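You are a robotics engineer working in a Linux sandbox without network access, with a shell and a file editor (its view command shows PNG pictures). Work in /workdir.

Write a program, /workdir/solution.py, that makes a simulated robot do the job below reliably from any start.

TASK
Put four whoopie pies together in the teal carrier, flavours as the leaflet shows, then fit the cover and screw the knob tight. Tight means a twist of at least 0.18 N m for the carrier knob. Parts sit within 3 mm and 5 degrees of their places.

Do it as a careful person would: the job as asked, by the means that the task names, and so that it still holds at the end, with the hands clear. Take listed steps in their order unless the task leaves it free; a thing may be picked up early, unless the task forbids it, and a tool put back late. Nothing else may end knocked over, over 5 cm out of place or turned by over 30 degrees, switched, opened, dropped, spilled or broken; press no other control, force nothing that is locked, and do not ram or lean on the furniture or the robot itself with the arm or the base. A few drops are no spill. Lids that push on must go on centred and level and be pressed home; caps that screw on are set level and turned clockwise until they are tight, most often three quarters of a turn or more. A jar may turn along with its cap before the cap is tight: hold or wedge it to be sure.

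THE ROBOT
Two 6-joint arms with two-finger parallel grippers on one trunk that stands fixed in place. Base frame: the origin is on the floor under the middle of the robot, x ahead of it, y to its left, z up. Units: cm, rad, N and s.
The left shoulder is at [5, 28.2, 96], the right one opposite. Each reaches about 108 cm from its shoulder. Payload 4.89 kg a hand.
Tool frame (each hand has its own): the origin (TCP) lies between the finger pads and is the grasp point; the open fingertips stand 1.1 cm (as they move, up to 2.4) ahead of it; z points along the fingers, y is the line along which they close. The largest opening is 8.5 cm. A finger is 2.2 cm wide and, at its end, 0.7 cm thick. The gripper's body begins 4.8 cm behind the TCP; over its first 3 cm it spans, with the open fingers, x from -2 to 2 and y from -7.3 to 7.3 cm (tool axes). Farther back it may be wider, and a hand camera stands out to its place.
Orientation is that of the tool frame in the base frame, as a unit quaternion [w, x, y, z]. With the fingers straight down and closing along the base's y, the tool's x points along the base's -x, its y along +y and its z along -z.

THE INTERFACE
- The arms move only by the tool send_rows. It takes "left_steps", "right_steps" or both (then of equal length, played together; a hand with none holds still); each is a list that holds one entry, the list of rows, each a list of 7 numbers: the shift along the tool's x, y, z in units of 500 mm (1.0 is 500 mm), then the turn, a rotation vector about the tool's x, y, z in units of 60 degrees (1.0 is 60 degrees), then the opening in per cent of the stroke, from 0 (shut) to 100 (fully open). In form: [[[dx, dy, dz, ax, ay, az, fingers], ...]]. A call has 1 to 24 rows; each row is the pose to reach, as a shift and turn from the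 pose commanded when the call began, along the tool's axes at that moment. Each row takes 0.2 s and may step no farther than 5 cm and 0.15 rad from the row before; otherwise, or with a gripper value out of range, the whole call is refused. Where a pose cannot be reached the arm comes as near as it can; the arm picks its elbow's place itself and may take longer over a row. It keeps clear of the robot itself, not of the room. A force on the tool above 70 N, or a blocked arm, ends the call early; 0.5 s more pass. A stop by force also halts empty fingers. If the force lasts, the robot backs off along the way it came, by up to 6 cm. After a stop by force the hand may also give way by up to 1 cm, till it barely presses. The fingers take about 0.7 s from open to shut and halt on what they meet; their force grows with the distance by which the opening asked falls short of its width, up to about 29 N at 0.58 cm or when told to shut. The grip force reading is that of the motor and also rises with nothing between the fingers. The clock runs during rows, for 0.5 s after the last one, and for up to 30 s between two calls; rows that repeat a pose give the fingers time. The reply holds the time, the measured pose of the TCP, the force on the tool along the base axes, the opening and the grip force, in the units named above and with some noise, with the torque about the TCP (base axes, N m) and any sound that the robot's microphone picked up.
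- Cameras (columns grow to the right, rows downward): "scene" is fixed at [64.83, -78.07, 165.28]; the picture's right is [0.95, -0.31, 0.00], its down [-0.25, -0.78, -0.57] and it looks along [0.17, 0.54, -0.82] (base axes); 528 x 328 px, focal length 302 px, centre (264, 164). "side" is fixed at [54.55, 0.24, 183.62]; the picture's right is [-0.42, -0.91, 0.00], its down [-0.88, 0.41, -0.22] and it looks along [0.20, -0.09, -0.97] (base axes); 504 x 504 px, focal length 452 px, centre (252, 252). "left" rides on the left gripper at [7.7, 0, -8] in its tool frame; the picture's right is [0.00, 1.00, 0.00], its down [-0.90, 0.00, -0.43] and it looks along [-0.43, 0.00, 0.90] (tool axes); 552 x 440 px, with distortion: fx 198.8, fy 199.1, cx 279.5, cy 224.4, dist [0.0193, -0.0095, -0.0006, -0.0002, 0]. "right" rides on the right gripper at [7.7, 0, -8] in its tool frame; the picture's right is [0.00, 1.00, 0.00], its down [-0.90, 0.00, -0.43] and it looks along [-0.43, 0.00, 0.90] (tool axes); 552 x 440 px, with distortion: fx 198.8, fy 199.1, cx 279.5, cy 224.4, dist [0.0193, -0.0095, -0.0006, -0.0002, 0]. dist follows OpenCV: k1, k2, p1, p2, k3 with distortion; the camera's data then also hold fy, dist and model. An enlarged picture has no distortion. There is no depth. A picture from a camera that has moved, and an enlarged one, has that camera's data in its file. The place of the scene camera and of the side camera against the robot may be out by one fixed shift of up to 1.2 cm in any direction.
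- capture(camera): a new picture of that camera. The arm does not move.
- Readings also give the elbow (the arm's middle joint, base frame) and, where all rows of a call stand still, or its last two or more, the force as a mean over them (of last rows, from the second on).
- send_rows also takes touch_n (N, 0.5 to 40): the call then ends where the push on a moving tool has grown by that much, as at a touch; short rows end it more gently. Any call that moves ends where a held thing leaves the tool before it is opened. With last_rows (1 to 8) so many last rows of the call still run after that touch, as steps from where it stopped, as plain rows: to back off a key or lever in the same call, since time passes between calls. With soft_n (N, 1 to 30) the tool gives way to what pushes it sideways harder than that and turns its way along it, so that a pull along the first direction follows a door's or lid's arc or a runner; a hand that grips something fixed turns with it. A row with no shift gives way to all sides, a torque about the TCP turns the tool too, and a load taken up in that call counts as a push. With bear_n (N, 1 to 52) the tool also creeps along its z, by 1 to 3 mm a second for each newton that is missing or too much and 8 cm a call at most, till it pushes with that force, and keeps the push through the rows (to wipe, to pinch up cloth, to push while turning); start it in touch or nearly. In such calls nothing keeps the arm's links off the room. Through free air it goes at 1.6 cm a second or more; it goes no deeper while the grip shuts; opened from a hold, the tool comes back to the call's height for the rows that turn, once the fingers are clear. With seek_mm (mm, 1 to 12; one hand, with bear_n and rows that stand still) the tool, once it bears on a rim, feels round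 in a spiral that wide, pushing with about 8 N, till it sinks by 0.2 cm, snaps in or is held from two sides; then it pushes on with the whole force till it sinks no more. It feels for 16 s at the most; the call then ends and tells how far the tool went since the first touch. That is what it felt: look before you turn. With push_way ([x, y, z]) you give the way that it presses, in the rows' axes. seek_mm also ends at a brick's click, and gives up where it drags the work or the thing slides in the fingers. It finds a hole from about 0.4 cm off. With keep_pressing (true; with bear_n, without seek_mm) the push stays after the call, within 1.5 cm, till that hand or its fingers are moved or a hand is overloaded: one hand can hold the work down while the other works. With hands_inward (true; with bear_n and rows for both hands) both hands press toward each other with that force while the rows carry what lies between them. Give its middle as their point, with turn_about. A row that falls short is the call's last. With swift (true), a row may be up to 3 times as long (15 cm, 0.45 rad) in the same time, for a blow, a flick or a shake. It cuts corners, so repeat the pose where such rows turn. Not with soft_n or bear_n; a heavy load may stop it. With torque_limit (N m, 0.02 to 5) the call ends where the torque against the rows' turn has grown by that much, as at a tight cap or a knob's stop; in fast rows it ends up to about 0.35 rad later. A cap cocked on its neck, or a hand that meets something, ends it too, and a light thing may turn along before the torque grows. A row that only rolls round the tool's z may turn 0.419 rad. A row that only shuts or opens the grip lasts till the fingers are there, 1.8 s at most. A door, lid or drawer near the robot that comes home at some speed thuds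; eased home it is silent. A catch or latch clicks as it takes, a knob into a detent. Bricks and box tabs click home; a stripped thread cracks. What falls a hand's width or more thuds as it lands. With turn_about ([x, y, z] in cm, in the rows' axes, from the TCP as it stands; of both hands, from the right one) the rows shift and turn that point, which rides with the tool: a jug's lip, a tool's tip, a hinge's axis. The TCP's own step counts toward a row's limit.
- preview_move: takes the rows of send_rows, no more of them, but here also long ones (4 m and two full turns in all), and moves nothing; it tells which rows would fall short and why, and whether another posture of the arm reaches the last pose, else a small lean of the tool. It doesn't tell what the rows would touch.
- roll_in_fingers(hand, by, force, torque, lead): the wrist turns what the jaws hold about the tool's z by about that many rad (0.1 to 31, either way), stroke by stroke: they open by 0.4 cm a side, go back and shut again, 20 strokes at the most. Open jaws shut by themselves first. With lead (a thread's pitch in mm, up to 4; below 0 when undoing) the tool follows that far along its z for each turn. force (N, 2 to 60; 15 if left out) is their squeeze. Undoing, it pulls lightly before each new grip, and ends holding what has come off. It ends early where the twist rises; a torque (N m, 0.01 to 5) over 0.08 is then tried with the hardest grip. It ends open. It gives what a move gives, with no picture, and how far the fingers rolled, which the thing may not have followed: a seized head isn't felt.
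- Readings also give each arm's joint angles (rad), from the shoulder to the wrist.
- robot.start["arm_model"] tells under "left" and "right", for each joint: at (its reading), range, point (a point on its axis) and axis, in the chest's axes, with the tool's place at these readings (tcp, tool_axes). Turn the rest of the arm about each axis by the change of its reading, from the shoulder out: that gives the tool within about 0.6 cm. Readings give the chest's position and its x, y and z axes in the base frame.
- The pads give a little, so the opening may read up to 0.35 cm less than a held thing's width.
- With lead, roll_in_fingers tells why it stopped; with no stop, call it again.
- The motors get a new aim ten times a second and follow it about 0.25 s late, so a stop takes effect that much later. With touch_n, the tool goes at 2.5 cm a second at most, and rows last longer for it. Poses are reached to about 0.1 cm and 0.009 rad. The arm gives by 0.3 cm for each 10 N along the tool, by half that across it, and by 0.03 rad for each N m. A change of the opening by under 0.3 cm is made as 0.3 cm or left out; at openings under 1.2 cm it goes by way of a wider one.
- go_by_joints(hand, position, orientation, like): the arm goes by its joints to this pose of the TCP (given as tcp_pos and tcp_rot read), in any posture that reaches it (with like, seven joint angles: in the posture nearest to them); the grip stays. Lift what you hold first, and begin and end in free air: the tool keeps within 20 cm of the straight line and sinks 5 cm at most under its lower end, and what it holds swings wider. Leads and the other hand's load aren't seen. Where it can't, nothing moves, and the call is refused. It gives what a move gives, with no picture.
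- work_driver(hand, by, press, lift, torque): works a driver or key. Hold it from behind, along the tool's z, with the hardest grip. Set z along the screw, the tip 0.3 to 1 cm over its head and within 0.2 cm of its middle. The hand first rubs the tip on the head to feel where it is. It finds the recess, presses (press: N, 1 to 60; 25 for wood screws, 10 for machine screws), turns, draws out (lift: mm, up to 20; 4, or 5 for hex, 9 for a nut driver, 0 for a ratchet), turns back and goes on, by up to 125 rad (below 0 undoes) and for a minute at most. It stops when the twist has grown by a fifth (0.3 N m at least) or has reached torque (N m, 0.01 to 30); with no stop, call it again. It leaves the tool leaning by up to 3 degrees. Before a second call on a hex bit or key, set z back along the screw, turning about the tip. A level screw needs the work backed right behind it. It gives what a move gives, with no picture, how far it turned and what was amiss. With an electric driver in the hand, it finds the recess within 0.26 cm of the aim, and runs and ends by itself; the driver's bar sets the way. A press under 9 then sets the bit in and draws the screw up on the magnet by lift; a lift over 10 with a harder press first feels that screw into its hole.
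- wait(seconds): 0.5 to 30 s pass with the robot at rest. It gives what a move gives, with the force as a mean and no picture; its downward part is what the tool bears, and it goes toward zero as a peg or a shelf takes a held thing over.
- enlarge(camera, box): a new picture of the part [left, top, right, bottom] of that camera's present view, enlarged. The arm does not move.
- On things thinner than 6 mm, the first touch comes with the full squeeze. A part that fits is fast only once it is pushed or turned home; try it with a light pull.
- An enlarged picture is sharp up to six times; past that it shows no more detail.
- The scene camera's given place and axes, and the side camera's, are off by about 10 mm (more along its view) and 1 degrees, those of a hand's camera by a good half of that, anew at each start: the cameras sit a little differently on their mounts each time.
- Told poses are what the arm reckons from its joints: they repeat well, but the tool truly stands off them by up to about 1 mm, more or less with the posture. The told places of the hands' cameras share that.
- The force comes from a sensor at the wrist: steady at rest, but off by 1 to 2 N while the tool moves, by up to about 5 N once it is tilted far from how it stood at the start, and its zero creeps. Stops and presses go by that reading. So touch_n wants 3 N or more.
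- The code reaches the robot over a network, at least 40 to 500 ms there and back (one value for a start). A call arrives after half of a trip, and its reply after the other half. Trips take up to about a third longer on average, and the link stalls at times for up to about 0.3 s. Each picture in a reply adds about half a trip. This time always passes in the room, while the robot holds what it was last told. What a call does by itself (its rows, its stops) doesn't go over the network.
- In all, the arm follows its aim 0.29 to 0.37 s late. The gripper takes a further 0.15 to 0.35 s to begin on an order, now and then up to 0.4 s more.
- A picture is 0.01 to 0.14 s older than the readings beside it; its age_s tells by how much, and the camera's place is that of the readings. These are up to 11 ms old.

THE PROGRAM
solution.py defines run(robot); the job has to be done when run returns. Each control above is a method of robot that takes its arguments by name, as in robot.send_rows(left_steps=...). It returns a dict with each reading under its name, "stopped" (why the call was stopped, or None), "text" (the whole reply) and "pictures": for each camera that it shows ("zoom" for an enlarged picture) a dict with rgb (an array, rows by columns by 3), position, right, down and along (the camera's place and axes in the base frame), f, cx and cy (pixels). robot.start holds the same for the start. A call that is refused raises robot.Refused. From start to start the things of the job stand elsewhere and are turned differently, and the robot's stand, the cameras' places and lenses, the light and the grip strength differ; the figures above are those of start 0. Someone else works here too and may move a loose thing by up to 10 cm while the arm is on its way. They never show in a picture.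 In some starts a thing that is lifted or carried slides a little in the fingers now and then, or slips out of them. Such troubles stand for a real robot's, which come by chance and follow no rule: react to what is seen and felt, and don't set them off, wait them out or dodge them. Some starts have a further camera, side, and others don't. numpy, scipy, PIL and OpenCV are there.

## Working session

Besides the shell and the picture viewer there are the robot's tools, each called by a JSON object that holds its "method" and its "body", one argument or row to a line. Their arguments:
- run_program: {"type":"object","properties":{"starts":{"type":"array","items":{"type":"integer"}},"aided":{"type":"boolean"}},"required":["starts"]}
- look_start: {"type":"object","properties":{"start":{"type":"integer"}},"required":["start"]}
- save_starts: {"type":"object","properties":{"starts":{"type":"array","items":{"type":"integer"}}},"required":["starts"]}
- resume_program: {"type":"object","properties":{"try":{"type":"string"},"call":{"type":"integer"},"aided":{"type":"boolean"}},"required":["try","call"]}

Start 0 reads:
time_s: 0.0
left_tcp_pos: [60.08, 24.73, 106.35]
left_tcp_rot: [0.0, 0.0, 1.0, 0.0]
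left_ft_force: [0.0, 0.0, 0.0]
left_torque: [0.0, 0.0, 0.0]
left_finger_gap: 8.5
left_grip_force: 0.1
left_joint angles: [0.07, 0.157, 0.0, 1.604, 1.761, 1.571, 0.07]
left_elbow: [12.58, 40.79, 137.99]
right_tcp_pos: [54.1, -14.64, 102.09]
right_tcp_rot: [0.0, 0.0, 1.0, 0.0]
right_ft_force: [0.0, 0.0, 0.0]
right_torque: [0.0, 0.0, 0.0]
right_finger_gap: 8.5
right_grip_force: 0.0
right_joint angles: [0.272, 0.148, 0.0, 1.726, 1.876, 1.571, 0.272]
right_elbow: [11.9, -39.61, 137.99]
chest position: [-0.01, 0.0, 96.02]
chest axes: [[1.0, -0.0004, 0.0], [0.0004, 1.0, 0.0], [0.0, 0.0, 1.0]]
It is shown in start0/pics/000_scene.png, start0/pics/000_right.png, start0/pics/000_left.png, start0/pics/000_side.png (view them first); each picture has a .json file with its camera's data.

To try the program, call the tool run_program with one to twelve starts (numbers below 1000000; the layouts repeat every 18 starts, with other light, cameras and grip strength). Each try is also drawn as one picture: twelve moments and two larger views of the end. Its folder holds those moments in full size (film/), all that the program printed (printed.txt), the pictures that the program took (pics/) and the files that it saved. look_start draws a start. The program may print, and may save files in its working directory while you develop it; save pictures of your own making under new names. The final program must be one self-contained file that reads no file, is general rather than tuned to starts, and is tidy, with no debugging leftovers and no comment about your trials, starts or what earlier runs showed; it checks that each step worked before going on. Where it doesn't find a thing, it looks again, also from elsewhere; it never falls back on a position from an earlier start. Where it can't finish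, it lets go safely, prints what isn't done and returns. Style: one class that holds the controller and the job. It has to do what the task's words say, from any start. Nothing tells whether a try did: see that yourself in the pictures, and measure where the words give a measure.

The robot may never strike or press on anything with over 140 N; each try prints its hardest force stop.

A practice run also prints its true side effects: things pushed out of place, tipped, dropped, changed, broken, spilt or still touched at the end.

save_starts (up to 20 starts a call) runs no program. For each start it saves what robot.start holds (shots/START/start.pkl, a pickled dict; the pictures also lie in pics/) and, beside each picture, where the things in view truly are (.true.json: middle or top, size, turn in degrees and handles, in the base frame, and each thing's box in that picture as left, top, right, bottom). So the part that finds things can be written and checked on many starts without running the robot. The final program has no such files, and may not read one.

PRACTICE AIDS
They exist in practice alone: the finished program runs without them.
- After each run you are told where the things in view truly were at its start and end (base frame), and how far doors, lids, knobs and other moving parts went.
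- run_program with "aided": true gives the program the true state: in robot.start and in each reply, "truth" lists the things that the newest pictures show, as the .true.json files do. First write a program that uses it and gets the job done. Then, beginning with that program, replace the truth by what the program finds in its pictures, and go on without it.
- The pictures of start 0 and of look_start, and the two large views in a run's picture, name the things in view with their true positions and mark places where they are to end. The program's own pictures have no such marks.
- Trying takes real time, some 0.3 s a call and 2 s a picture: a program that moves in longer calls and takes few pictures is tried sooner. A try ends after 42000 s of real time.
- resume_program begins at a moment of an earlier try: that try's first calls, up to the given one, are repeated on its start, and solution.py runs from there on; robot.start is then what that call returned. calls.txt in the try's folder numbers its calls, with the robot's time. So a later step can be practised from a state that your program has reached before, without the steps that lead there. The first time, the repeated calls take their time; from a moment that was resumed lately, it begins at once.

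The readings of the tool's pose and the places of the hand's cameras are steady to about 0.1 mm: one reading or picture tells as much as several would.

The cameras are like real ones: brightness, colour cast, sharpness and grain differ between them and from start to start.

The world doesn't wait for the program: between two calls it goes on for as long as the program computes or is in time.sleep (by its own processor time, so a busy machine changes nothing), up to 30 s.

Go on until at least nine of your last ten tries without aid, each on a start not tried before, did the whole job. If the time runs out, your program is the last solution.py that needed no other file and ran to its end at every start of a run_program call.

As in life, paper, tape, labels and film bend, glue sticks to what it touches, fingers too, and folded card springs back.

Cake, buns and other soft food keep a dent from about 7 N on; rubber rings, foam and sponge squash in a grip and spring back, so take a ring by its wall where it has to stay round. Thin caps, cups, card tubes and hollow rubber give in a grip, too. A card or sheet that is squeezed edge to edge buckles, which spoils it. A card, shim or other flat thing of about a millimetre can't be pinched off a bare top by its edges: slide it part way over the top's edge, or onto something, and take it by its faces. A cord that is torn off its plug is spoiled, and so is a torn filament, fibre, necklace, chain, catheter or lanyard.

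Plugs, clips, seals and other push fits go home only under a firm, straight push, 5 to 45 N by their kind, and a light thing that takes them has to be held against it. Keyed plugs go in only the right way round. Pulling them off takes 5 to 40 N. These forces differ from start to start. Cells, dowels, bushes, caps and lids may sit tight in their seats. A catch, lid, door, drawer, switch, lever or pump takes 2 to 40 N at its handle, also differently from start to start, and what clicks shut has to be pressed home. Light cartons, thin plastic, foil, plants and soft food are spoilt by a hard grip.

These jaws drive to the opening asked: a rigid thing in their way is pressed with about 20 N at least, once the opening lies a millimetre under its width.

```bash
cd /workdir; ls -laR . | head -50; for f in start0/pics/*.json; do echo $f; cat $f; echo; done; nproc; free -g; python3 -V; pip list 2>/dev/null
```

```text
.:
total 16
drwxr-xr-x  4 agent agent 4096 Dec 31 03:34 .
drwxr-xr-x 22 root  root  4096 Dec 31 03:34 ..
drwxr-xr-x  2 agent agent 4096 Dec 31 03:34 pics
drwxr-xr-x  3 agent agent 4096 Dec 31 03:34 start0

./pics:
total 8
drwxr-xr-x 2 agent agent 4096 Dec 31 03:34 .
drwxr-xr-x 4 agent agent 4096 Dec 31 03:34 ..

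./start0:
total 12
drwxr-xr-x 3 agent agent 4096 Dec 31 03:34 .
drwxr-xr-x 4 agent agent 4096 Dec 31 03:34 ..
drwxr-xr-x 2 agent agent 4096 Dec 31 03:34 pics

./start0/pics:
total 1320
drwxr-xr-x 2 agent agent   4096 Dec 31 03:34 .
drwxr-xr-x 3 agent agent   4096 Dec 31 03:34 ..
-rw-r--r-- 1 agent agent    272 Jan  1  1970 000_left.json
-rw-r--r-- 1 agent agent 377561 Jan  1  1970 000_left.png
-rw-r--r-- 1 agent agent    273 Jan  1  1970 000_right.json
-rw-r--r-- 1 agent agent 289919 Jan  1  1970 000_right.png
-rw-r--r-- 1 agent agent    194 Jan  1  1970 000_scene.json
-rw-r--r-- 1 agent agent 279905 Jan  1  1970 000_scene.png
-rw-r--r-- 1 agent agent    196 Jan  1  1970 000_side.json
-rw-r--r-- 1 agent agent 372429 Jan  1  1970 000_side.png
start0/pics/000_left.json
{"position": [52.33, 24.81, 114.39], "right": [0.0013, 1.0, -0.0], "down": [0.9032, -0.0011, 0.4293], "along": [0.4293, -0.0005, -0.9032], "f": 198.8, "cx": 279.5, "cy": 224.4, "fy": 199.1, "dist": [0.0193, -0.0095, -0.0006, -0.0002, 0], "model": "radial", "age_s": 0.032}
start0/pics/000_right.json
{"position": [46.42, -14.65, 110.1], "right": [0.0015, 1.0, 0.0009], "down": [0.9027, -0.0018, 0.4302], "along": [0.4302, 0.0002, -0.9027], "f": 198.8, "cx": 279.5, "cy": 224.4, "fy": 199.1, "dist": [0.0193, -0.0095, -0.0006, -0.0002, 0], "model": "radial", "age_s": 0.014}
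start0/pics/000_scene.json
{"position": [64.83, -78.07, 165.28], "right": [0.952, -0.3061, 0.0], "down": [-0.2514, -0.782, -0.5703], "along": [0.1746, 0.543, -0.8214], "f": 302.3, "cx": 264.0, "cy": 164.0, "age_s": 0.026}
start0/pics/000_side.json
{"position": [54.55, 0.24, 183.62], "right": [-0.4239, -0.9057, 0.0], "down": [-0.8829, 0.4132, -0.2232], "along": [0.2021, -0.0946, -0.9748], "f": 451.5, "cx": 252.0, "cy": 252.0, "age_s": 0.021}
2
               total        used        free      shared  buff/cache   available
Mem:               3           0           3           0           0           3
Swap:              0           0           0
Python 3.13.15
```

View /workdir/start0/pics/000_scene.png

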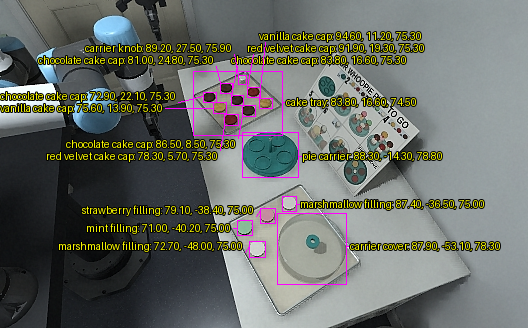

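View /workdir/start0/pics/000_side.png

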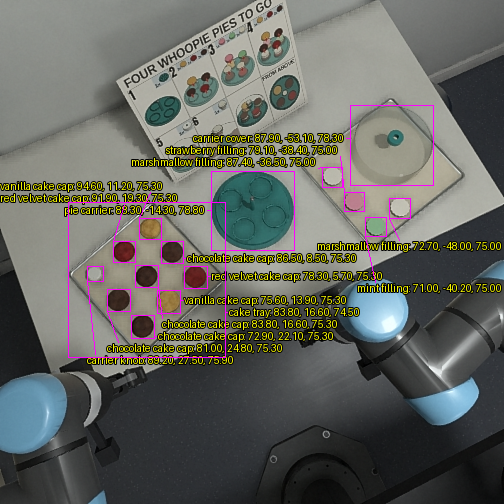

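View /workdir/start0/pics/000_left.png

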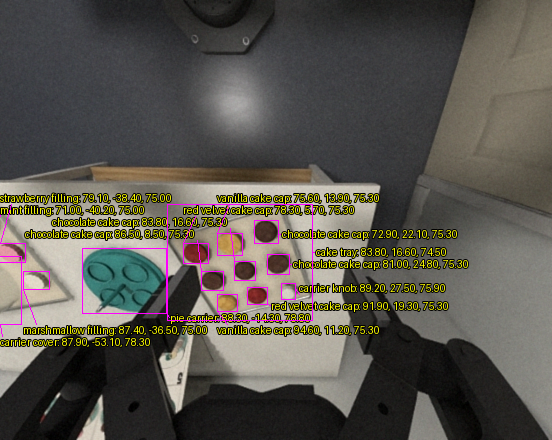

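View /workdir/start0/pics/000_right.png

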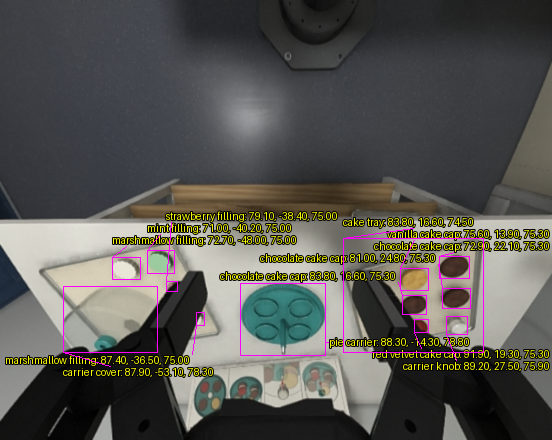

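{"method": "save_starts", "body": {
  "starts": [0,1,2,3,4,5,6,7,8,9,10,11,12,13,14,15,16,17]
}}

```text
shots/0: start.pkl, pics/000_scene.true.json, pics/000_right.true.json, pics/000_left.true.json, pics/000_side.true.json
shots/1: start.pkl, pics/000_scene.true.json, pics/000_right.true.json, pics/000_left.true.json, pics/000_side.true.json
shots/2: start.pkl, pics/000_scene.true.json, pics/000_right.true.json, pics/000_left.true.json, pics/000_side.true.json
shots/3: start.pkl, pics/000_scene.true.json, pics/000_right.true.json, pics/000_left.true.json, pics/000_side.true.json
shots/4: start.pkl, pics/000_scene.true.json, pics/000_right.true.json, pics/000_left.true.json, pics/000_side.true.json
shots/5: start.pkl, pics/000_scene.true.json, pics/000_right.true.json, pics/000_left.true.json, pics/000_side.true.json
shots/6: start.pkl, pics/000_scene.true.json, pics/000_right.true.json, pics/000_left.true.json, pics/000_side.true.json
shots/7: start.pkl, pics/000_scene.true.json, pics/000_right.true.json, pics/000_left.true.json, pics/000_side.true.json
shots/8: start.pkl, pics/000_scene.true.json, pics/000_right.true.json, pics/000_left.true.json, pics/000_side.true.json
shots/9: start.pkl, pics/000_scene.true.json, pics/000_right.true.json, pics/000_left.true.json, pics/000_side.true.json
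shots/10: start.pkl, pics/000_scene.true.json, pics/000_right.true.json, pics/000_left.true.json, pics/000_side.true.json
shots/11: start.pkl, pics/000_scene.true.json, pics/000_right.true.json, pics/000_left.true.json, pics/000_side.true.json
shots/12: start.pkl, pics/000_scene.true.json, pics/000_right.true.json, pics/000_left.true.json, pics/000_side.true.json
shots/13: start.pkl, pics/000_scene.true.json, pics/000_right.true.json, pics/000_left.true.json, pics/000_side.true.json
shots/14: start.pkl, pics/000_scene.true.json, pics/000_right.true.json, pics/000_left.true.json, pics/000_side.true.json
shots/15: start.pkl, pics/000_scene.true.json, pics/000_right.true.json, pics/000_left.true.json, pics/000_side.true.json
shots/16: start.pkl, pics/000_scene.true.json, pics/000_right.true.json, pics/000_left.true.json, pics/000_side.true.json
shots/17: start.pkl, pics/000_scene.true.json, pics/000_right.true.json, pics/000_left.true.json, pics/000_side.true.json
```

```bash
cd /workdir; ls -R shots | head -40; cat shots/0/pics/*side*.true.json; python3 -c "
import numpy, scipy, cv2, PIL; print(numpy.__version__, scipy.__version__, cv2.__version__, PIL.__version__)"; python3 -c "import matplotlib"; which gcc
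```

```text
shots:
0
1
10
11
12
13
14
15
16
17
2
3
4
5
6
7
8
9

shots/0:
pics
start.pkl

shots/0/pics:
000_left.json
000_left.png
000_left.true.json
000_right.json
000_right.png
000_right.true.json
000_scene.json
000_scene.png
000_scene.true.json
000_side.json
000_side.png
000_side.true.json

shots/1:
pics
{"time_s": 0.0, "things": [{"name": "pie carrier", "centre": [88.3, -14.3, 78.8], "size": [21.0, 21.0, 9.6], "yaw": -91.0, "tilt": 0, "foot_top_z": [74.0, 83.6], "box": [211, 171, 294, 250]}, {"name": "chocolate cake cap", "centre": [86.5, 8.5, 75.3], "size": [5.4, 5.4, 1.8], "yaw": -162.0, "tilt": 180, "foot_top_z": [74.4, 76.2], "box": [161, 241, 183, 263]}, {"name": "marshmallow filling", "centre": [87.4, -36.5, 75.0], "size": [4.9, 4.9, 1.3], "yaw": -77.0, "tilt": 0, "foot_top_z": [74.4, 75.7], "box": [322, 167, 342, 187]}, {"name": "chocolate cake cap", "centre": [83.8, 16.6, 75.3], "size": [5.4, 5.4, 1.8], "yaw": -72.0, "tilt": 0, "foot_top_z": [74.4, 76.2], "box": [135, 265, 158, 287]}, {"name": "red velvet cake cap", "centre": [78.3, 5.7, 75.3], "size": [5.4, 5.4, 1.8], "yaw": -122.0, "tilt": 180, "foot_top_z": [74.4, 76.2], "box": [184, 266, 207, 288]}, {"name": "marshmallow filling", "centre": [72.7, -48.0, 75.0], "size": [4.9, 4.9, 1.3], "yaw": -77.0, "tilt": 0, "foot_top_z": [74.4, 75.7], "box": [389, 198, 410, 218]}, {"name": "red velvet cake cap", "centre": [91.9, 19.3, 75.3], "size": [5.4, 5.4, 1.8], "yaw": -2.0, "tilt": 0, "foot_top_z": [74.4, 76.2], "box": [113, 241, 135, 262]}, {"name": "chocolate cake cap", "centre": [81.0, 24.8, 75.3], "size": [5.4, 5.4, 1.8], "yaw": -82.0, "tilt": 180, "foot_top_z": [74.4, 76.2], "box": [107, 289, 130, 311]}, {"name": "mint filling", "centre": [71.0, -40.2, 75.0], "size": [4.9, 4.9, 1.3], "yaw": -77.0, "tilt": 0,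 "foot_top_z": [74.4, 75.7], "box": [365, 217, 386, 236]}, {"name": "chocolate cake cap", "centre": [72.9, 22.1, 75.3], "size": [5.4, 5.4, 1.8], "yaw": 68.0, "tilt": 0, "foot_top_z": [74.4, 76.2], "box": [131, 315, 154, 338]}, {"name": "vanilla cake cap", "centre": [75.6, 13.9, 75.3], "size": [5.4, 5.4, 1.8], "yaw": -42.0, "tilt": 180, "foot_top_z": [74.4, 76.2], "box": [157, 290, 180, 313]}, {"name": "strawberry filling", "centre": [79.1, -38.4, 75.0], "size": [4.9, 4.9, 1.3], "yaw": -77.0, "tilt": 0, "foot_top_z": [74.4, 75.7], "box": [344, 192, 364, 211]}, {"name": "vanilla cake cap", "centre": [94.6, 11.2, 75.3], "size": [5.4, 5.4, 1.8], "yaw": 138.0, "tilt": 0, "foot_top_z": [74.4, 76.2], "box": [139, 218, 161, 239]}, {"name": "carrier cover", "centre": [87.9, -53.1, 78.3], "size": [20.0, 20.0, 7.8], "yaw": -77.0, "tilt": 0, "foot_top_z": [74.4, 82.2], "box": [350, 105, 433, 185]}, {"name": "carrier knob", "centre": [89.2, 27.5, 75.9], "size": [3.4, 3.4, 3.0], "yaw": -72.0, "tilt": 0, "foot_top_z": [74.4, 77.4], "box": [87, 266, 103, 281]}, {"name": "cake tray", "centre": [83.8, 16.6, 74.5], "size": [28.0, 28.0, 1.1], "yaw": -72.0, "tilt": 0, "foot_top_z": [74.0, 75.1], "box": [68, 202, 225, 357]}]}2.3.5 1.16.1 4.12.0 12.3.0Traceback (most recent call last):
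  File "<string>", line 1, in <module>
    import matplotlib
ModuleNotFoundError: No module named 'matplotlib'
which: no gcc in (/usr/local/sbin:/usr/local/bin:/usr/sbin:/usr/bin:/sbin:/bin)
```

```bash
cd /workdir; python3 -c "
import pickle, json, numpy as np
s=pickle.load(open('shots/0/start.pkl','rb'))
for k,v in s.items():
    if k=='pictures':
        for c,p in v.items(): print(c,{a:(b.shape if hasattr(b,'shape') else b) for a,b in p.items()})
    else: print(k,repr(v))
for i in range(18):
    s=pickle.load(open(f'shots/{i}/start.pkl','rb'))
    print('---',i,list(s['pictures']),s['left_tcp_pos'],s['right_tcp_pos'],s['chest position'],s['chest axes'][0])
    th={}
    import glob
    for f in glob.glob(f'shots/{i}/pics/*.true.json'):
        for t in json.load(open(f))['things']:
            th[(t['name'],tuple(t['centre']))]=t
    for k in sorted(th):
        t=th[k]
        if i<3 or 'cap' not in t['name'] and 'filling' not in t['name']: print('  ',t['name'],t['centre'],t['size'],t['yaw'],t['tilt'])
"
mkdir -p v; python3 -c "
import cv2, numpy as np
for c in ['side','scene']:
  ims=[cv2.imread(f'shots/{i}/pics/000_{c}.png') for i in range(18)]
  print([im.shape for im in ims])
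  for g in range(2):
    W=max(im.shape[1] for im in ims);H=max(im.shape[0] for im in ims)
    o=np.zeros((H*3,W*3,3),np.uint8)
    for j in range(9):
        im=ims[g*9+j]; o[j//3*H:j//3*H+im.shape[0], j%3*W:j%3*W+im.shape[1]]=im
    cv2.imwrite(f'v/{c}{g}.png',o)
"
```

```text
stopped None
text 'time_s: 0.0\nleft_tcp_pos: [60.08, 24.73, 106.35]\nleft_tcp_rot: [0.0, 0.0, 1.0, 0.0]\nleft_ft_force: [0.0, 0.0, 0.0]\nleft_torque: [0.0, 0.0, 0.0]\nleft_finger_gap: 8.5\nleft_grip_force: 0.1\nleft_joint angles: [0.07, 0.157, 0.0, 1.604, 1.761, 1.571, 0.07]\nleft_elbow: [12.58, 40.79, 137.99]\nright_tcp_pos: [54.1, -14.64, 102.09]\nright_tcp_rot: [0.0, 0.0, 1.0, 0.0]\nright_ft_force: [0.0, 0.0, 0.0]\nright_torque: [0.0, 0.0, 0.0]\nright_finger_gap: 8.5\nright_grip_force: 0.0\nright_joint angles: [0.272, 0.148, 0.0, 1.726, 1.876, 1.571, 0.272]\nright_elbow: [11.9, -39.61, 137.99]\nchest position: [-0.01, 0.0, 96.02]\nchest axes: [[1.0, -0.0004, 0.0], [0.0004, 1.0, 0.0], [0.0, 0.0, 1.0]]'
time_s 0.0
left_tcp_pos [60.08, 24.73, 106.35]
left_tcp_rot [0.0, 0.0, 1.0, 0.0]
left_ft_force [0.0, 0.0, 0.0]
left_torque [0.0, 0.0, 0.0]
left_finger_gap 8.5
left_grip_force 0.1
left_joint angles [0.07, 0.157, 0.0, 1.604, 1.761, 1.571, 0.07]
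left_elbow [12.58, 40.79, 137.99]
right_tcp_pos [54.1, -14.64, 102.09]
right_tcp_rot [0.0, 0.0, 1.0, 0.0]
right_ft_force [0.0, 0.0, 0.0]
right_torque [0.0, 0.0, 0.0]
right_finger_gap 8.5
right_grip_force 0.0
right_joint angles [0.272, 0.148, 0.0, 1.726, 1.876, 1.571, 0.272]
right_elbow [11.9, -39.61, 137.99]
chest position [-0.01, 0.0, 96.02]
chest axes [[1.0, -0.0004, 0.0], [0.0004, 1.0, 0.0], [0.0, 0.0, 1.0]]
scene {'position': (3,), 'right': (3,), 'down': (3,), 'along': (3,), 'f': 302.3, 'cx': 264.0, 'cy': 164.0, 'age_s': 0.026, 'rgb': (328, 528, 3)}
right {'position': (3,), 'right': (3,), 'down': (3,), 'along': (3,), 'f': 198.8, 'cx': 279.5, 'cy': 224.4, 'fy': 199.1, 'dist': (5,), 'model': 'radial', 'age_s': 0.014, 'rgb': (440, 552, 3)}
left {'position': (3,), 'right': (3,), 'down': (3,), 'along': (3,), 'f': 198.8, 'cx': 279.5, 'cy': 224.4, 'fy': 199.1, 'dist': (5,), 'model': 'radial', 'age_s': 0.032, 'rgb': (440, 552, 3)}
side {'position': (3,), 'right': (3,), 'down': (3,), 'along': (3,), 'f': 451.5, 'cx': 252.0, 'cy': 252.0, 'age_s': 0.021, 'rgb': (504, 504, 3)}
arm_model {'left': {'at': [0.07016, 0.15778, 0.0, 1.60361, 1.76069, 1.57045, 0.06981], 'range': [[-2.96706, 2.96706], [-1.65806, 1.95477], [0.0, 0.0], [0.03491, 2.86234], [-1.15192, 4.76475], [-2.96706, 2.96706], [-3.05433, 3.05433]], 'point': [[6.0, 42.0, 0.0], [5.03, 28.23, 0.0], [5.03, 28.23, 0.0], [12.61, 40.83, 41.97], [51.01, 38.14, 34.55], [50.12, 25.47, 34.55], [60.09, 24.77, 24.54]], 'axis': [[0.0, 0.0, -1.0], [0.07, 0.9975, 0.0], [0.0, 0.0, 0.0], [0.07, 0.9975, 0.0], [-0.07, -0.9975, 0.0], [0.9975, -0.07, -0.0007], [0.0007, 0.0003, 1.0]], 'slides': [False, False, False, False, False, False, False], 'tcp': [60.08, 24.76, 10.34], 'tool_axes': [[-1.0, 0.0003, 0.0007], [0.0003, 1.0, -0.0003], [-0.0007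, -0.0003, -1.0]]}, 'right': {'at': [0.27262, 0.14853, 0.0, 1.727, 1.8764, 1.57062, 0.27297], 'range': [[-2.96706, 2.96706], [-1.65806, 1.95477], [0.0, 0.0], [0.03491, 2.86234], [-1.15192, 4.76475], [-2.96706, 2.96706], [-3.05433, 3.05433]], 'point': [[6.0, -42.0, 0.0], [2.28, -28.71, 0.0], [2.28, -28.71, 0.0], [11.87, -39.63, 42.03], [47.88, -29.56, 30.27], [44.46, -17.33, 30.27], [54.1, -14.63, 20.28]], 'axis': [[0.0, 0.0, 1.0], [-0.2693, 0.9631, 0.0], [0.0, 0.0, 0.0], [-0.2693, 0.9631, 0.0], [0.2693, -0.9631, 0.0], [-0.9631, -0.2693, -0.0009], [0.0008, 0.0005, -1.0]], 'slides': [False, False, False, False, False, False, False], 'tcp': [54.11, -14.63, 6.08], 'tool_axes': [[-1.0, 0.0004, -0.0008], [0.0004, 1.0, 0.0005], [0.0008, 0.0005, -1.0]]}}
--- 0 ['scene', 'right', 'left', 'side'] [60.08, 24.73, 106.35] [54.1, -14.64, 102.09] [-0.01, 0.0, 96.02] [1.0, -0.0004, 0.0]
   cake tray [83.8, 16.6, 74.5] [28.0, 28.0, 1.1] -72.0 0
   carrier cover [87.9, -53.1, 78.3] [20.0, 20.0, 7.8] -77.0 0
   carrier knob [89.2, 27.5, 75.9] [3.4, 3.4, 3.0] -72.0 0
   chocolate cake cap [72.9, 22.1, 75.3] [5.4, 5.4, 1.8] 68.0 0
   chocolate cake cap [81.0, 24.8, 75.3] [5.4, 5.4, 1.8] -82.0 180
   chocolate cake cap [83.8, 16.6, 75.3] [5.4, 5.4, 1.8] -72.0 0
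   chocolate cake cap [86.5, 8.5, 75.3] [5.4, 5.4, 1.8] -162.0 180
   marshmallow filling [72.7, -48.0, 75.0] [4.9, 4.9, 1.3] -77.0 0
   marshmallow filling [87.4, -36.5, 75.0] [4.9, 4.9, 1.3] -77.0 0
   mint filling [71.0, -40.2, 75.0] [4.9, 4.9, 1.3] -77.0 0
   pie carrier [88.3, -14.3, 78.8] [21.0, 21.0, 9.6] -91.0 0
   red velvet cake cap [78.3, 5.7, 75.3] [5.4, 5.4, 1.8] -122.0 180
   red velvet cake cap [91.9, 19.3, 75.3] [5.4, 5.4, 1.8] -2.0 0
   strawberry filling [79.1, -38.4, 75.0] [4.9, 4.9, 1.3] -77.0 0
   vanilla cake cap [75.6, 13.9, 75.3] [5.4, 5.4, 1.8] -42.0 180
   vanilla cake cap [94.6, 11.2, 75.3] [5.4, 5.4, 1.8] 138.0 0
--- 1 ['scene', 'right', 'left', 'side'] [68.41, 42.94, 103.15] [54.86, -11.58, 109.05] [0.0, 0.01, 95.99] [1.0, -0.0004, 0.0]
   cake tray [75.4, 23.0, 74.5] [28.0, 28.0, 1.1] -96.0 0
   carrier cover [80.7, -46.1, 78.3] [20.0, 20.0, 7.8] -97.0 0
   carrier knob [84.9, 30.6, 75.9] [3.4, 3.4, 3.0] -96.0 0
   chocolate cake cap [67.8, 32.5, 75.3] [5.4, 5.4, 1.8] 44.0 0
   chocolate cake cap [74.5, 14.4, 75.3] [5.4, 5.4, 1.8] 174.0 180
   chocolate cake cap [75.4, 23.0, 75.3] [5.4, 5.4, 1.8] -96.0 0
   chocolate cake cap [76.3, 31.5, 75.3] [5.4, 5.4, 1.8] -106.0 180
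   marshmallow filling [68.1, -36.3, 75.0] [4.9, 4.9, 1.3] -97.0 0
   marshmallow filling [85.7, -30.2, 75.0] [4.9, 4.9, 1.3] -97.0 0
   mint filling [69.0, -28.3, 75.0] [4.9, 4.9, 1.3] -97.0 0
   pie carrier [84.8, -7.7, 78.8] [21.0, 21.0, 9.6] -96.0 0
   red velvet cake cap [65.9, 15.4, 75.3] [5.4, 5.4, 1.8] -146.0 180
   red velvet cake cap [84.0, 22.0, 75.3] [5.4, 5.4, 1.8] -26.0 0
   strawberry filling [77.2, -29.3, 75.0] [4.9, 4.9, 1.3] -97.0 0
   vanilla cake cap [66.9, 23.9, 75.3] [5.4, 5.4, 1.8] -66.0 180
   vanilla cake cap [83.0, 13.5, 75.3] [5.4, 5.4, 1.8] 114.0 0
--- 2 ['scene', 'right', 'left', 'side'] [50.07, 25.21, 111.9] [53.8, -15.71, 103.25] [0.01, 0.01, 96.0] [1.0, -0.0004, 0.0]
   carrier cover [81.5, -52.3, 78.3] [20.0, 20.0, 7.8] -79.0 0
   carrier knob [86.4, 25.2, 75.9] [3.4, 3.4, 3.0] -101.0 0
   chocolate cake cap [69.5, 28.4, 75.3] [5.4, 5.4, 1.8] 39.0 0
   chocolate cake cap [74.8, 9.9, 75.3] [5.4, 5.4, 1.8] 169.0 180
   chocolate cake cap [76.4, 18.4, 75.3] [5.4, 5.4, 1.8] -101.0 0
   chocolate cake cap [78.0, 26.8, 75.3] [5.4, 5.4, 1.8] -111.0 180
   marshmallow filling [66.5, -46.7, 75.0] [4.9, 4.9, 1.3] -79.0 0
   marshmallow filling [81.5, -35.7, 75.0] [4.9, 4.9, 1.3] -79.0 0
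   mint filling [65.0, -38.9, 75.0] [4.9, 4.9, 1.3] -79.0 0
   pie carrier [83.5, -11.4, 78.8] [21.0, 21.0, 9.6] 83.0 0
   red velvet cake cap [66.3, 11.5, 75.3] [5.4, 5.4, 1.8] -151.0 180
   red velvet cake cap [84.8, 16.8, 75.3] [5.4, 5.4, 1.8] -31.0 0
   strawberry filling [73.1, -37.3, 75.0] [4.9, 4.9, 1.3] -79.0 0
   vanilla cake cap [67.9, 19.9, 75.3] [5.4, 5.4, 1.8] -71.0 180
   vanilla cake cap [83.2, 8.3, 75.3] [5.4, 5.4, 1.8] 109.0 0
--- 3 ['scene', 'right', 'left', 'side'] [61.56, 38.13, 103.85] [53.12, -17.85, 106.17] [0.01, 0.01, 95.99] [1.0, -0.0004, 0.0]
   cake tray [81.8, 18.8, 74.5] [28.0, 28.0, 1.1] -86.0 0
   carrier cover [86.7, -53.5, 78.3] [20.0, 20.0, 7.8] -97.0 0
   carrier knob [89.7, 28.1, 75.9] [3.4, 3.4, 3.0] -86.0 0
   pie carrier [82.8, -12.9, 78.8] [21.0, 21.0, 9.6] -79.0 0
--- 4 ['scene', 'right', 'left', 'side'] [62.8, 28.11, 102.77] [61.04, -13.25, 107.72] [-0.01, 0.01, 96.01] [1.0, -0.0004, 0.0]
   cake tray [82.3, 19.2, 74.5] [28.0, 28.0, 1.1] -97.0 0
   carrier cover [88.8, -48.5, 78.3] [20.0, 20.0, 7.8] -94.0 0
   carrier knob [91.9, 26.7, 75.9] [3.4, 3.4, 3.0] -97.0 0
   pie carrier [88.1, -12.2, 78.8] [21.0, 21.0, 9.6] -101.0 0
--- 5 ['scene', 'right', 'left', 'side'] [56.89, 33.32, 111.37] [59.08, -22.38, 107.66] [-0.0, -0.01, 96.01] [1.0, -0.0004, 0.0]
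   carrier cover [80.5, -48.2, 78.3] [20.0, 20.0, 7.8] -84.0 0
   carrier knob [86.4, 21.3, 75.9] [3.4, 3.4, 3.0] -90.0 0
   pie carrier [81.0, -13.7, 78.8] [21.0, 21.0, 9.6] -89.0 0
--- 6 ['scene', 'right', 'left', 'side'] [66.82, 34.33, 109.76] [63.66, -21.69, 104.23] [-0.02, -0.0, 96.01] [1.0, -0.0004, 0.0]
   cake tray [81.5, 17.5, 74.5] [28.0, 28.0, 1.1] -76.0 0
   carrier cover [88.8, -53.7, 78.3] [20.0, 20.0, 7.8] -89.0 0
   carrier knob [87.8, 27.9, 75.9] [3.4, 3.4, 3.0] -76.0 0
   pie carrier [90.1, -17.4, 78.8] [21.0, 21.0, 9.6] -100.0 0
--- 7 ['scene', 'right', 'left', 'side'] [62.96, 34.43, 111.26] [61.23, -22.89, 103.61] [-0.01, 0.0, 96.02] [1.0, -0.0004, 0.0]
   carrier cover [82.0, -51.7, 78.3] [20.0, 20.0, 7.8] -91.0 0
   carrier knob [85.8, 25.0, 75.9] [3.4, 3.4, 3.0] -79.0 0
   pie carrier [80.7, -16.7, 78.8] [21.0, 21.0, 9.6] -96.0 0
--- 8 ['scene', 'right', 'left', 'side'] [53.3, 31.88, 106.24] [54.88, -11.23, 105.41] [-0.01, 0.01, 96.0] [1.0, -0.0004, 0.0]
   cake tray [82.7, 24.4, 74.5] [28.0, 28.0, 1.1] -97.0 0
   carrier cover [87.7, -48.8, 78.3] [20.0, 20.0, 7.8] -94.0 0
   carrier knob [92.3, 31.8, 75.9] [3.4, 3.4, 3.0] -97.0 0
   pie carrier [85.1, -10.6, 78.8] [21.0, 21.0, 9.6] -93.0 0
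--- 9 ['scene', 'right', 'left', 'side'] [67.99, 42.9, 101.95] [63.28, -26.7, 107.17] [-0.01, 0.01, 96.0] [1.0, -0.0004, 0.0]
   carrier cover [77.8, -49.2, 78.3] [20.0, 20.0, 7.8] -92.0 0
   carrier knob [90.8, 25.2, 75.9] [3.4, 3.4, 3.0] -92.0 0
   pie carrier [78.4, -12.0, 78.8] [21.0, 21.0, 9.6] -106.0 0
--- 10 ['scene', 'right', 'left', 'side'] [56.29, 32.41, 111.26] [54.26, -13.94, 112.15] [0.01, 0.01, 96.01] [1.0, 0.0, 0.0]
   carrier cover [82.2, -51.6, 78.3] [20.0, 20.0, 7.8] -87.0 0
   carrier knob [87.8, 22.0, 75.9] [3.4, 3.4, 3.0] -106.0 0
   pie carrier [79.8, -16.4, 78.8] [21.0, 21.0, 9.6] -99.0 0
--- 11 ['scene', 'right', 'left', 'side'] [64.85, 38.98, 106.64] [51.44, -22.42, 109.02] [0.0, 0.01, 95.99] [1.0, -0.0004, 0.0]
   cake tray [80.3, 13.8, 74.5] [28.0, 28.0, 1.1] -77.0 0
   carrier cover [82.8, -51.7, 78.3] [20.0, 20.0, 7.8] -86.0 0
   carrier knob [86.7, 24.1, 75.9] [3.4, 3.4, 3.0] -77.0 0
   pie carrier [76.7, -16.4, 78.8] [21.0, 21.0, 9.6] 5.0 0
--- 12 ['scene', 'right', 'left', 'side'] [51.87, 21.36, 111.66] [53.98, -15.3, 106.12] [-0.0, 0.0, 96.0] [1.0, -0.0004, 0.0]
   carrier cover [82.4, -51.1, 78.3] [20.0, 20.0, 7.8] -88.0 0
   carrier knob [83.7, 26.3, 75.9] [3.4, 3.4, 3.0] -75.0 0
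   pie carrier [76.8, -15.1, 78.8] [21.0, 21.0, 9.6] -87.0 0
--- 13 ['scene', 'right', 'left', 'side'] [55.8, 30.4, 104.75] [52.73, -19.05, 102.92] [-0.01, -0.01, 96.01] [1.0, -0.0004, 0.0]
   cake tray [76.4, 16.5, 74.5] [28.0, 28.0, 1.1] -95.0 0
   carrier cover [81.8, -49.9, 78.3] [20.0, 20.0, 7.8] -90.0 0
   carrier knob [85.7, 24.3, 75.9] [3.4, 3.4, 3.0] -95.0 0
   pie carrier [81.5, -13.2, 78.8] [21.0, 21.0, 9.6] -91.0 0
--- 14 ['scene', 'right', 'left', 'side'] [59.98, 37.57, 110.46] [54.85, -11.47, 109.95] [0.02, 0.01, 95.98] [1.0, -0.0004, 0.0]
   cake tray [76.1, 18.9, 74.5] [28.0, 28.0, 1.1] -101.0 0
   carrier cover [79.3, -48.0, 78.3] [20.0, 20.0, 7.8] -89.0 0
   carrier knob [86.2, 25.8, 75.9] [3.4, 3.4, 3.0] -101.0 0
   pie carrier [77.2, -14.5, 78.8] [21.0, 21.0, 9.6] -87.0 0
--- 15 ['scene', 'right', 'left', 'side'] [56.87, 27.83, 108.64] [58.11, -22.11, 101.96] [0.0, 0.01, 96.0] [1.0, -0.0004, 0.0]
   carrier cover [77.9, -47.2, 78.3] [20.0, 20.0, 7.8] -89.0 0
   carrier knob [88.1, 24.4, 75.9] [3.4, 3.4, 3.0] -83.0 0
   pie carrier [81.7, -13.4, 78.8] [21.0, 21.0, 9.6] -91.0 0
--- 16 ['scene', 'right', 'left', 'side'] [48.7, 27.73, 111.58] [54.7, -12.11, 107.19] [0.0, 0.0, 96.01] [1.0, -0.0004, 0.0]
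   carrier cover [84.3, -44.8, 78.3] [20.0, 20.0, 7.8] -98.0 0
   carrier knob [89.3, 31.4, 75.9] [3.4, 3.4, 3.0] -83.0 0
   pie carrier [88.4, -7.9, 78.8] [21.0, 21.0, 9.6] -91.0 0
--- 17 ['scene', 'right', 'left', 'side'] [49.91, 25.5, 107.95] [60.88, -20.68, 104.93] [-0.01, -0.01, 96.0] [1.0, -0.0004, 0.0]
   carrier cover [84.4, -50.0, 78.3] [20.0, 20.0, 7.8] -90.0 0
   carrier knob [90.2, 27.4, 75.9] [3.4, 3.4, 3.0] -91.0 0
   pie carrier [83.0, -10.9, 78.8] [21.0, 21.0, 9.6] -98.0 0
[(504, 504, 3), (504, 504, 3), (504, 504, 3), (504, 504, 3), (504, 504, 3), (504, 504, 3), (504, 504, 3), (504, 504, 3), (504, 504, 3), (504, 504, 3), (504, 504, 3), (504, 504, 3), (504, 504, 3), (504, 504, 3), (504, 504, 3), (504, 504, 3), (504, 504, 3), (504, 504, 3)]
[(328, 528, 3), (328, 528, 3), (328, 528, 3), (328, 528, 3), (328, 528, 3), (328, 528, 3), (328, 528, 3), (328, 528, 3), (328, 528, 3), (328, 528, 3), (328, 528, 3), (328, 528, 3), (328, 528, 3), (328, 528, 3), (328, 528, 3), (328, 528, 3), (328, 528, 3), (328, 528, 3)]
```

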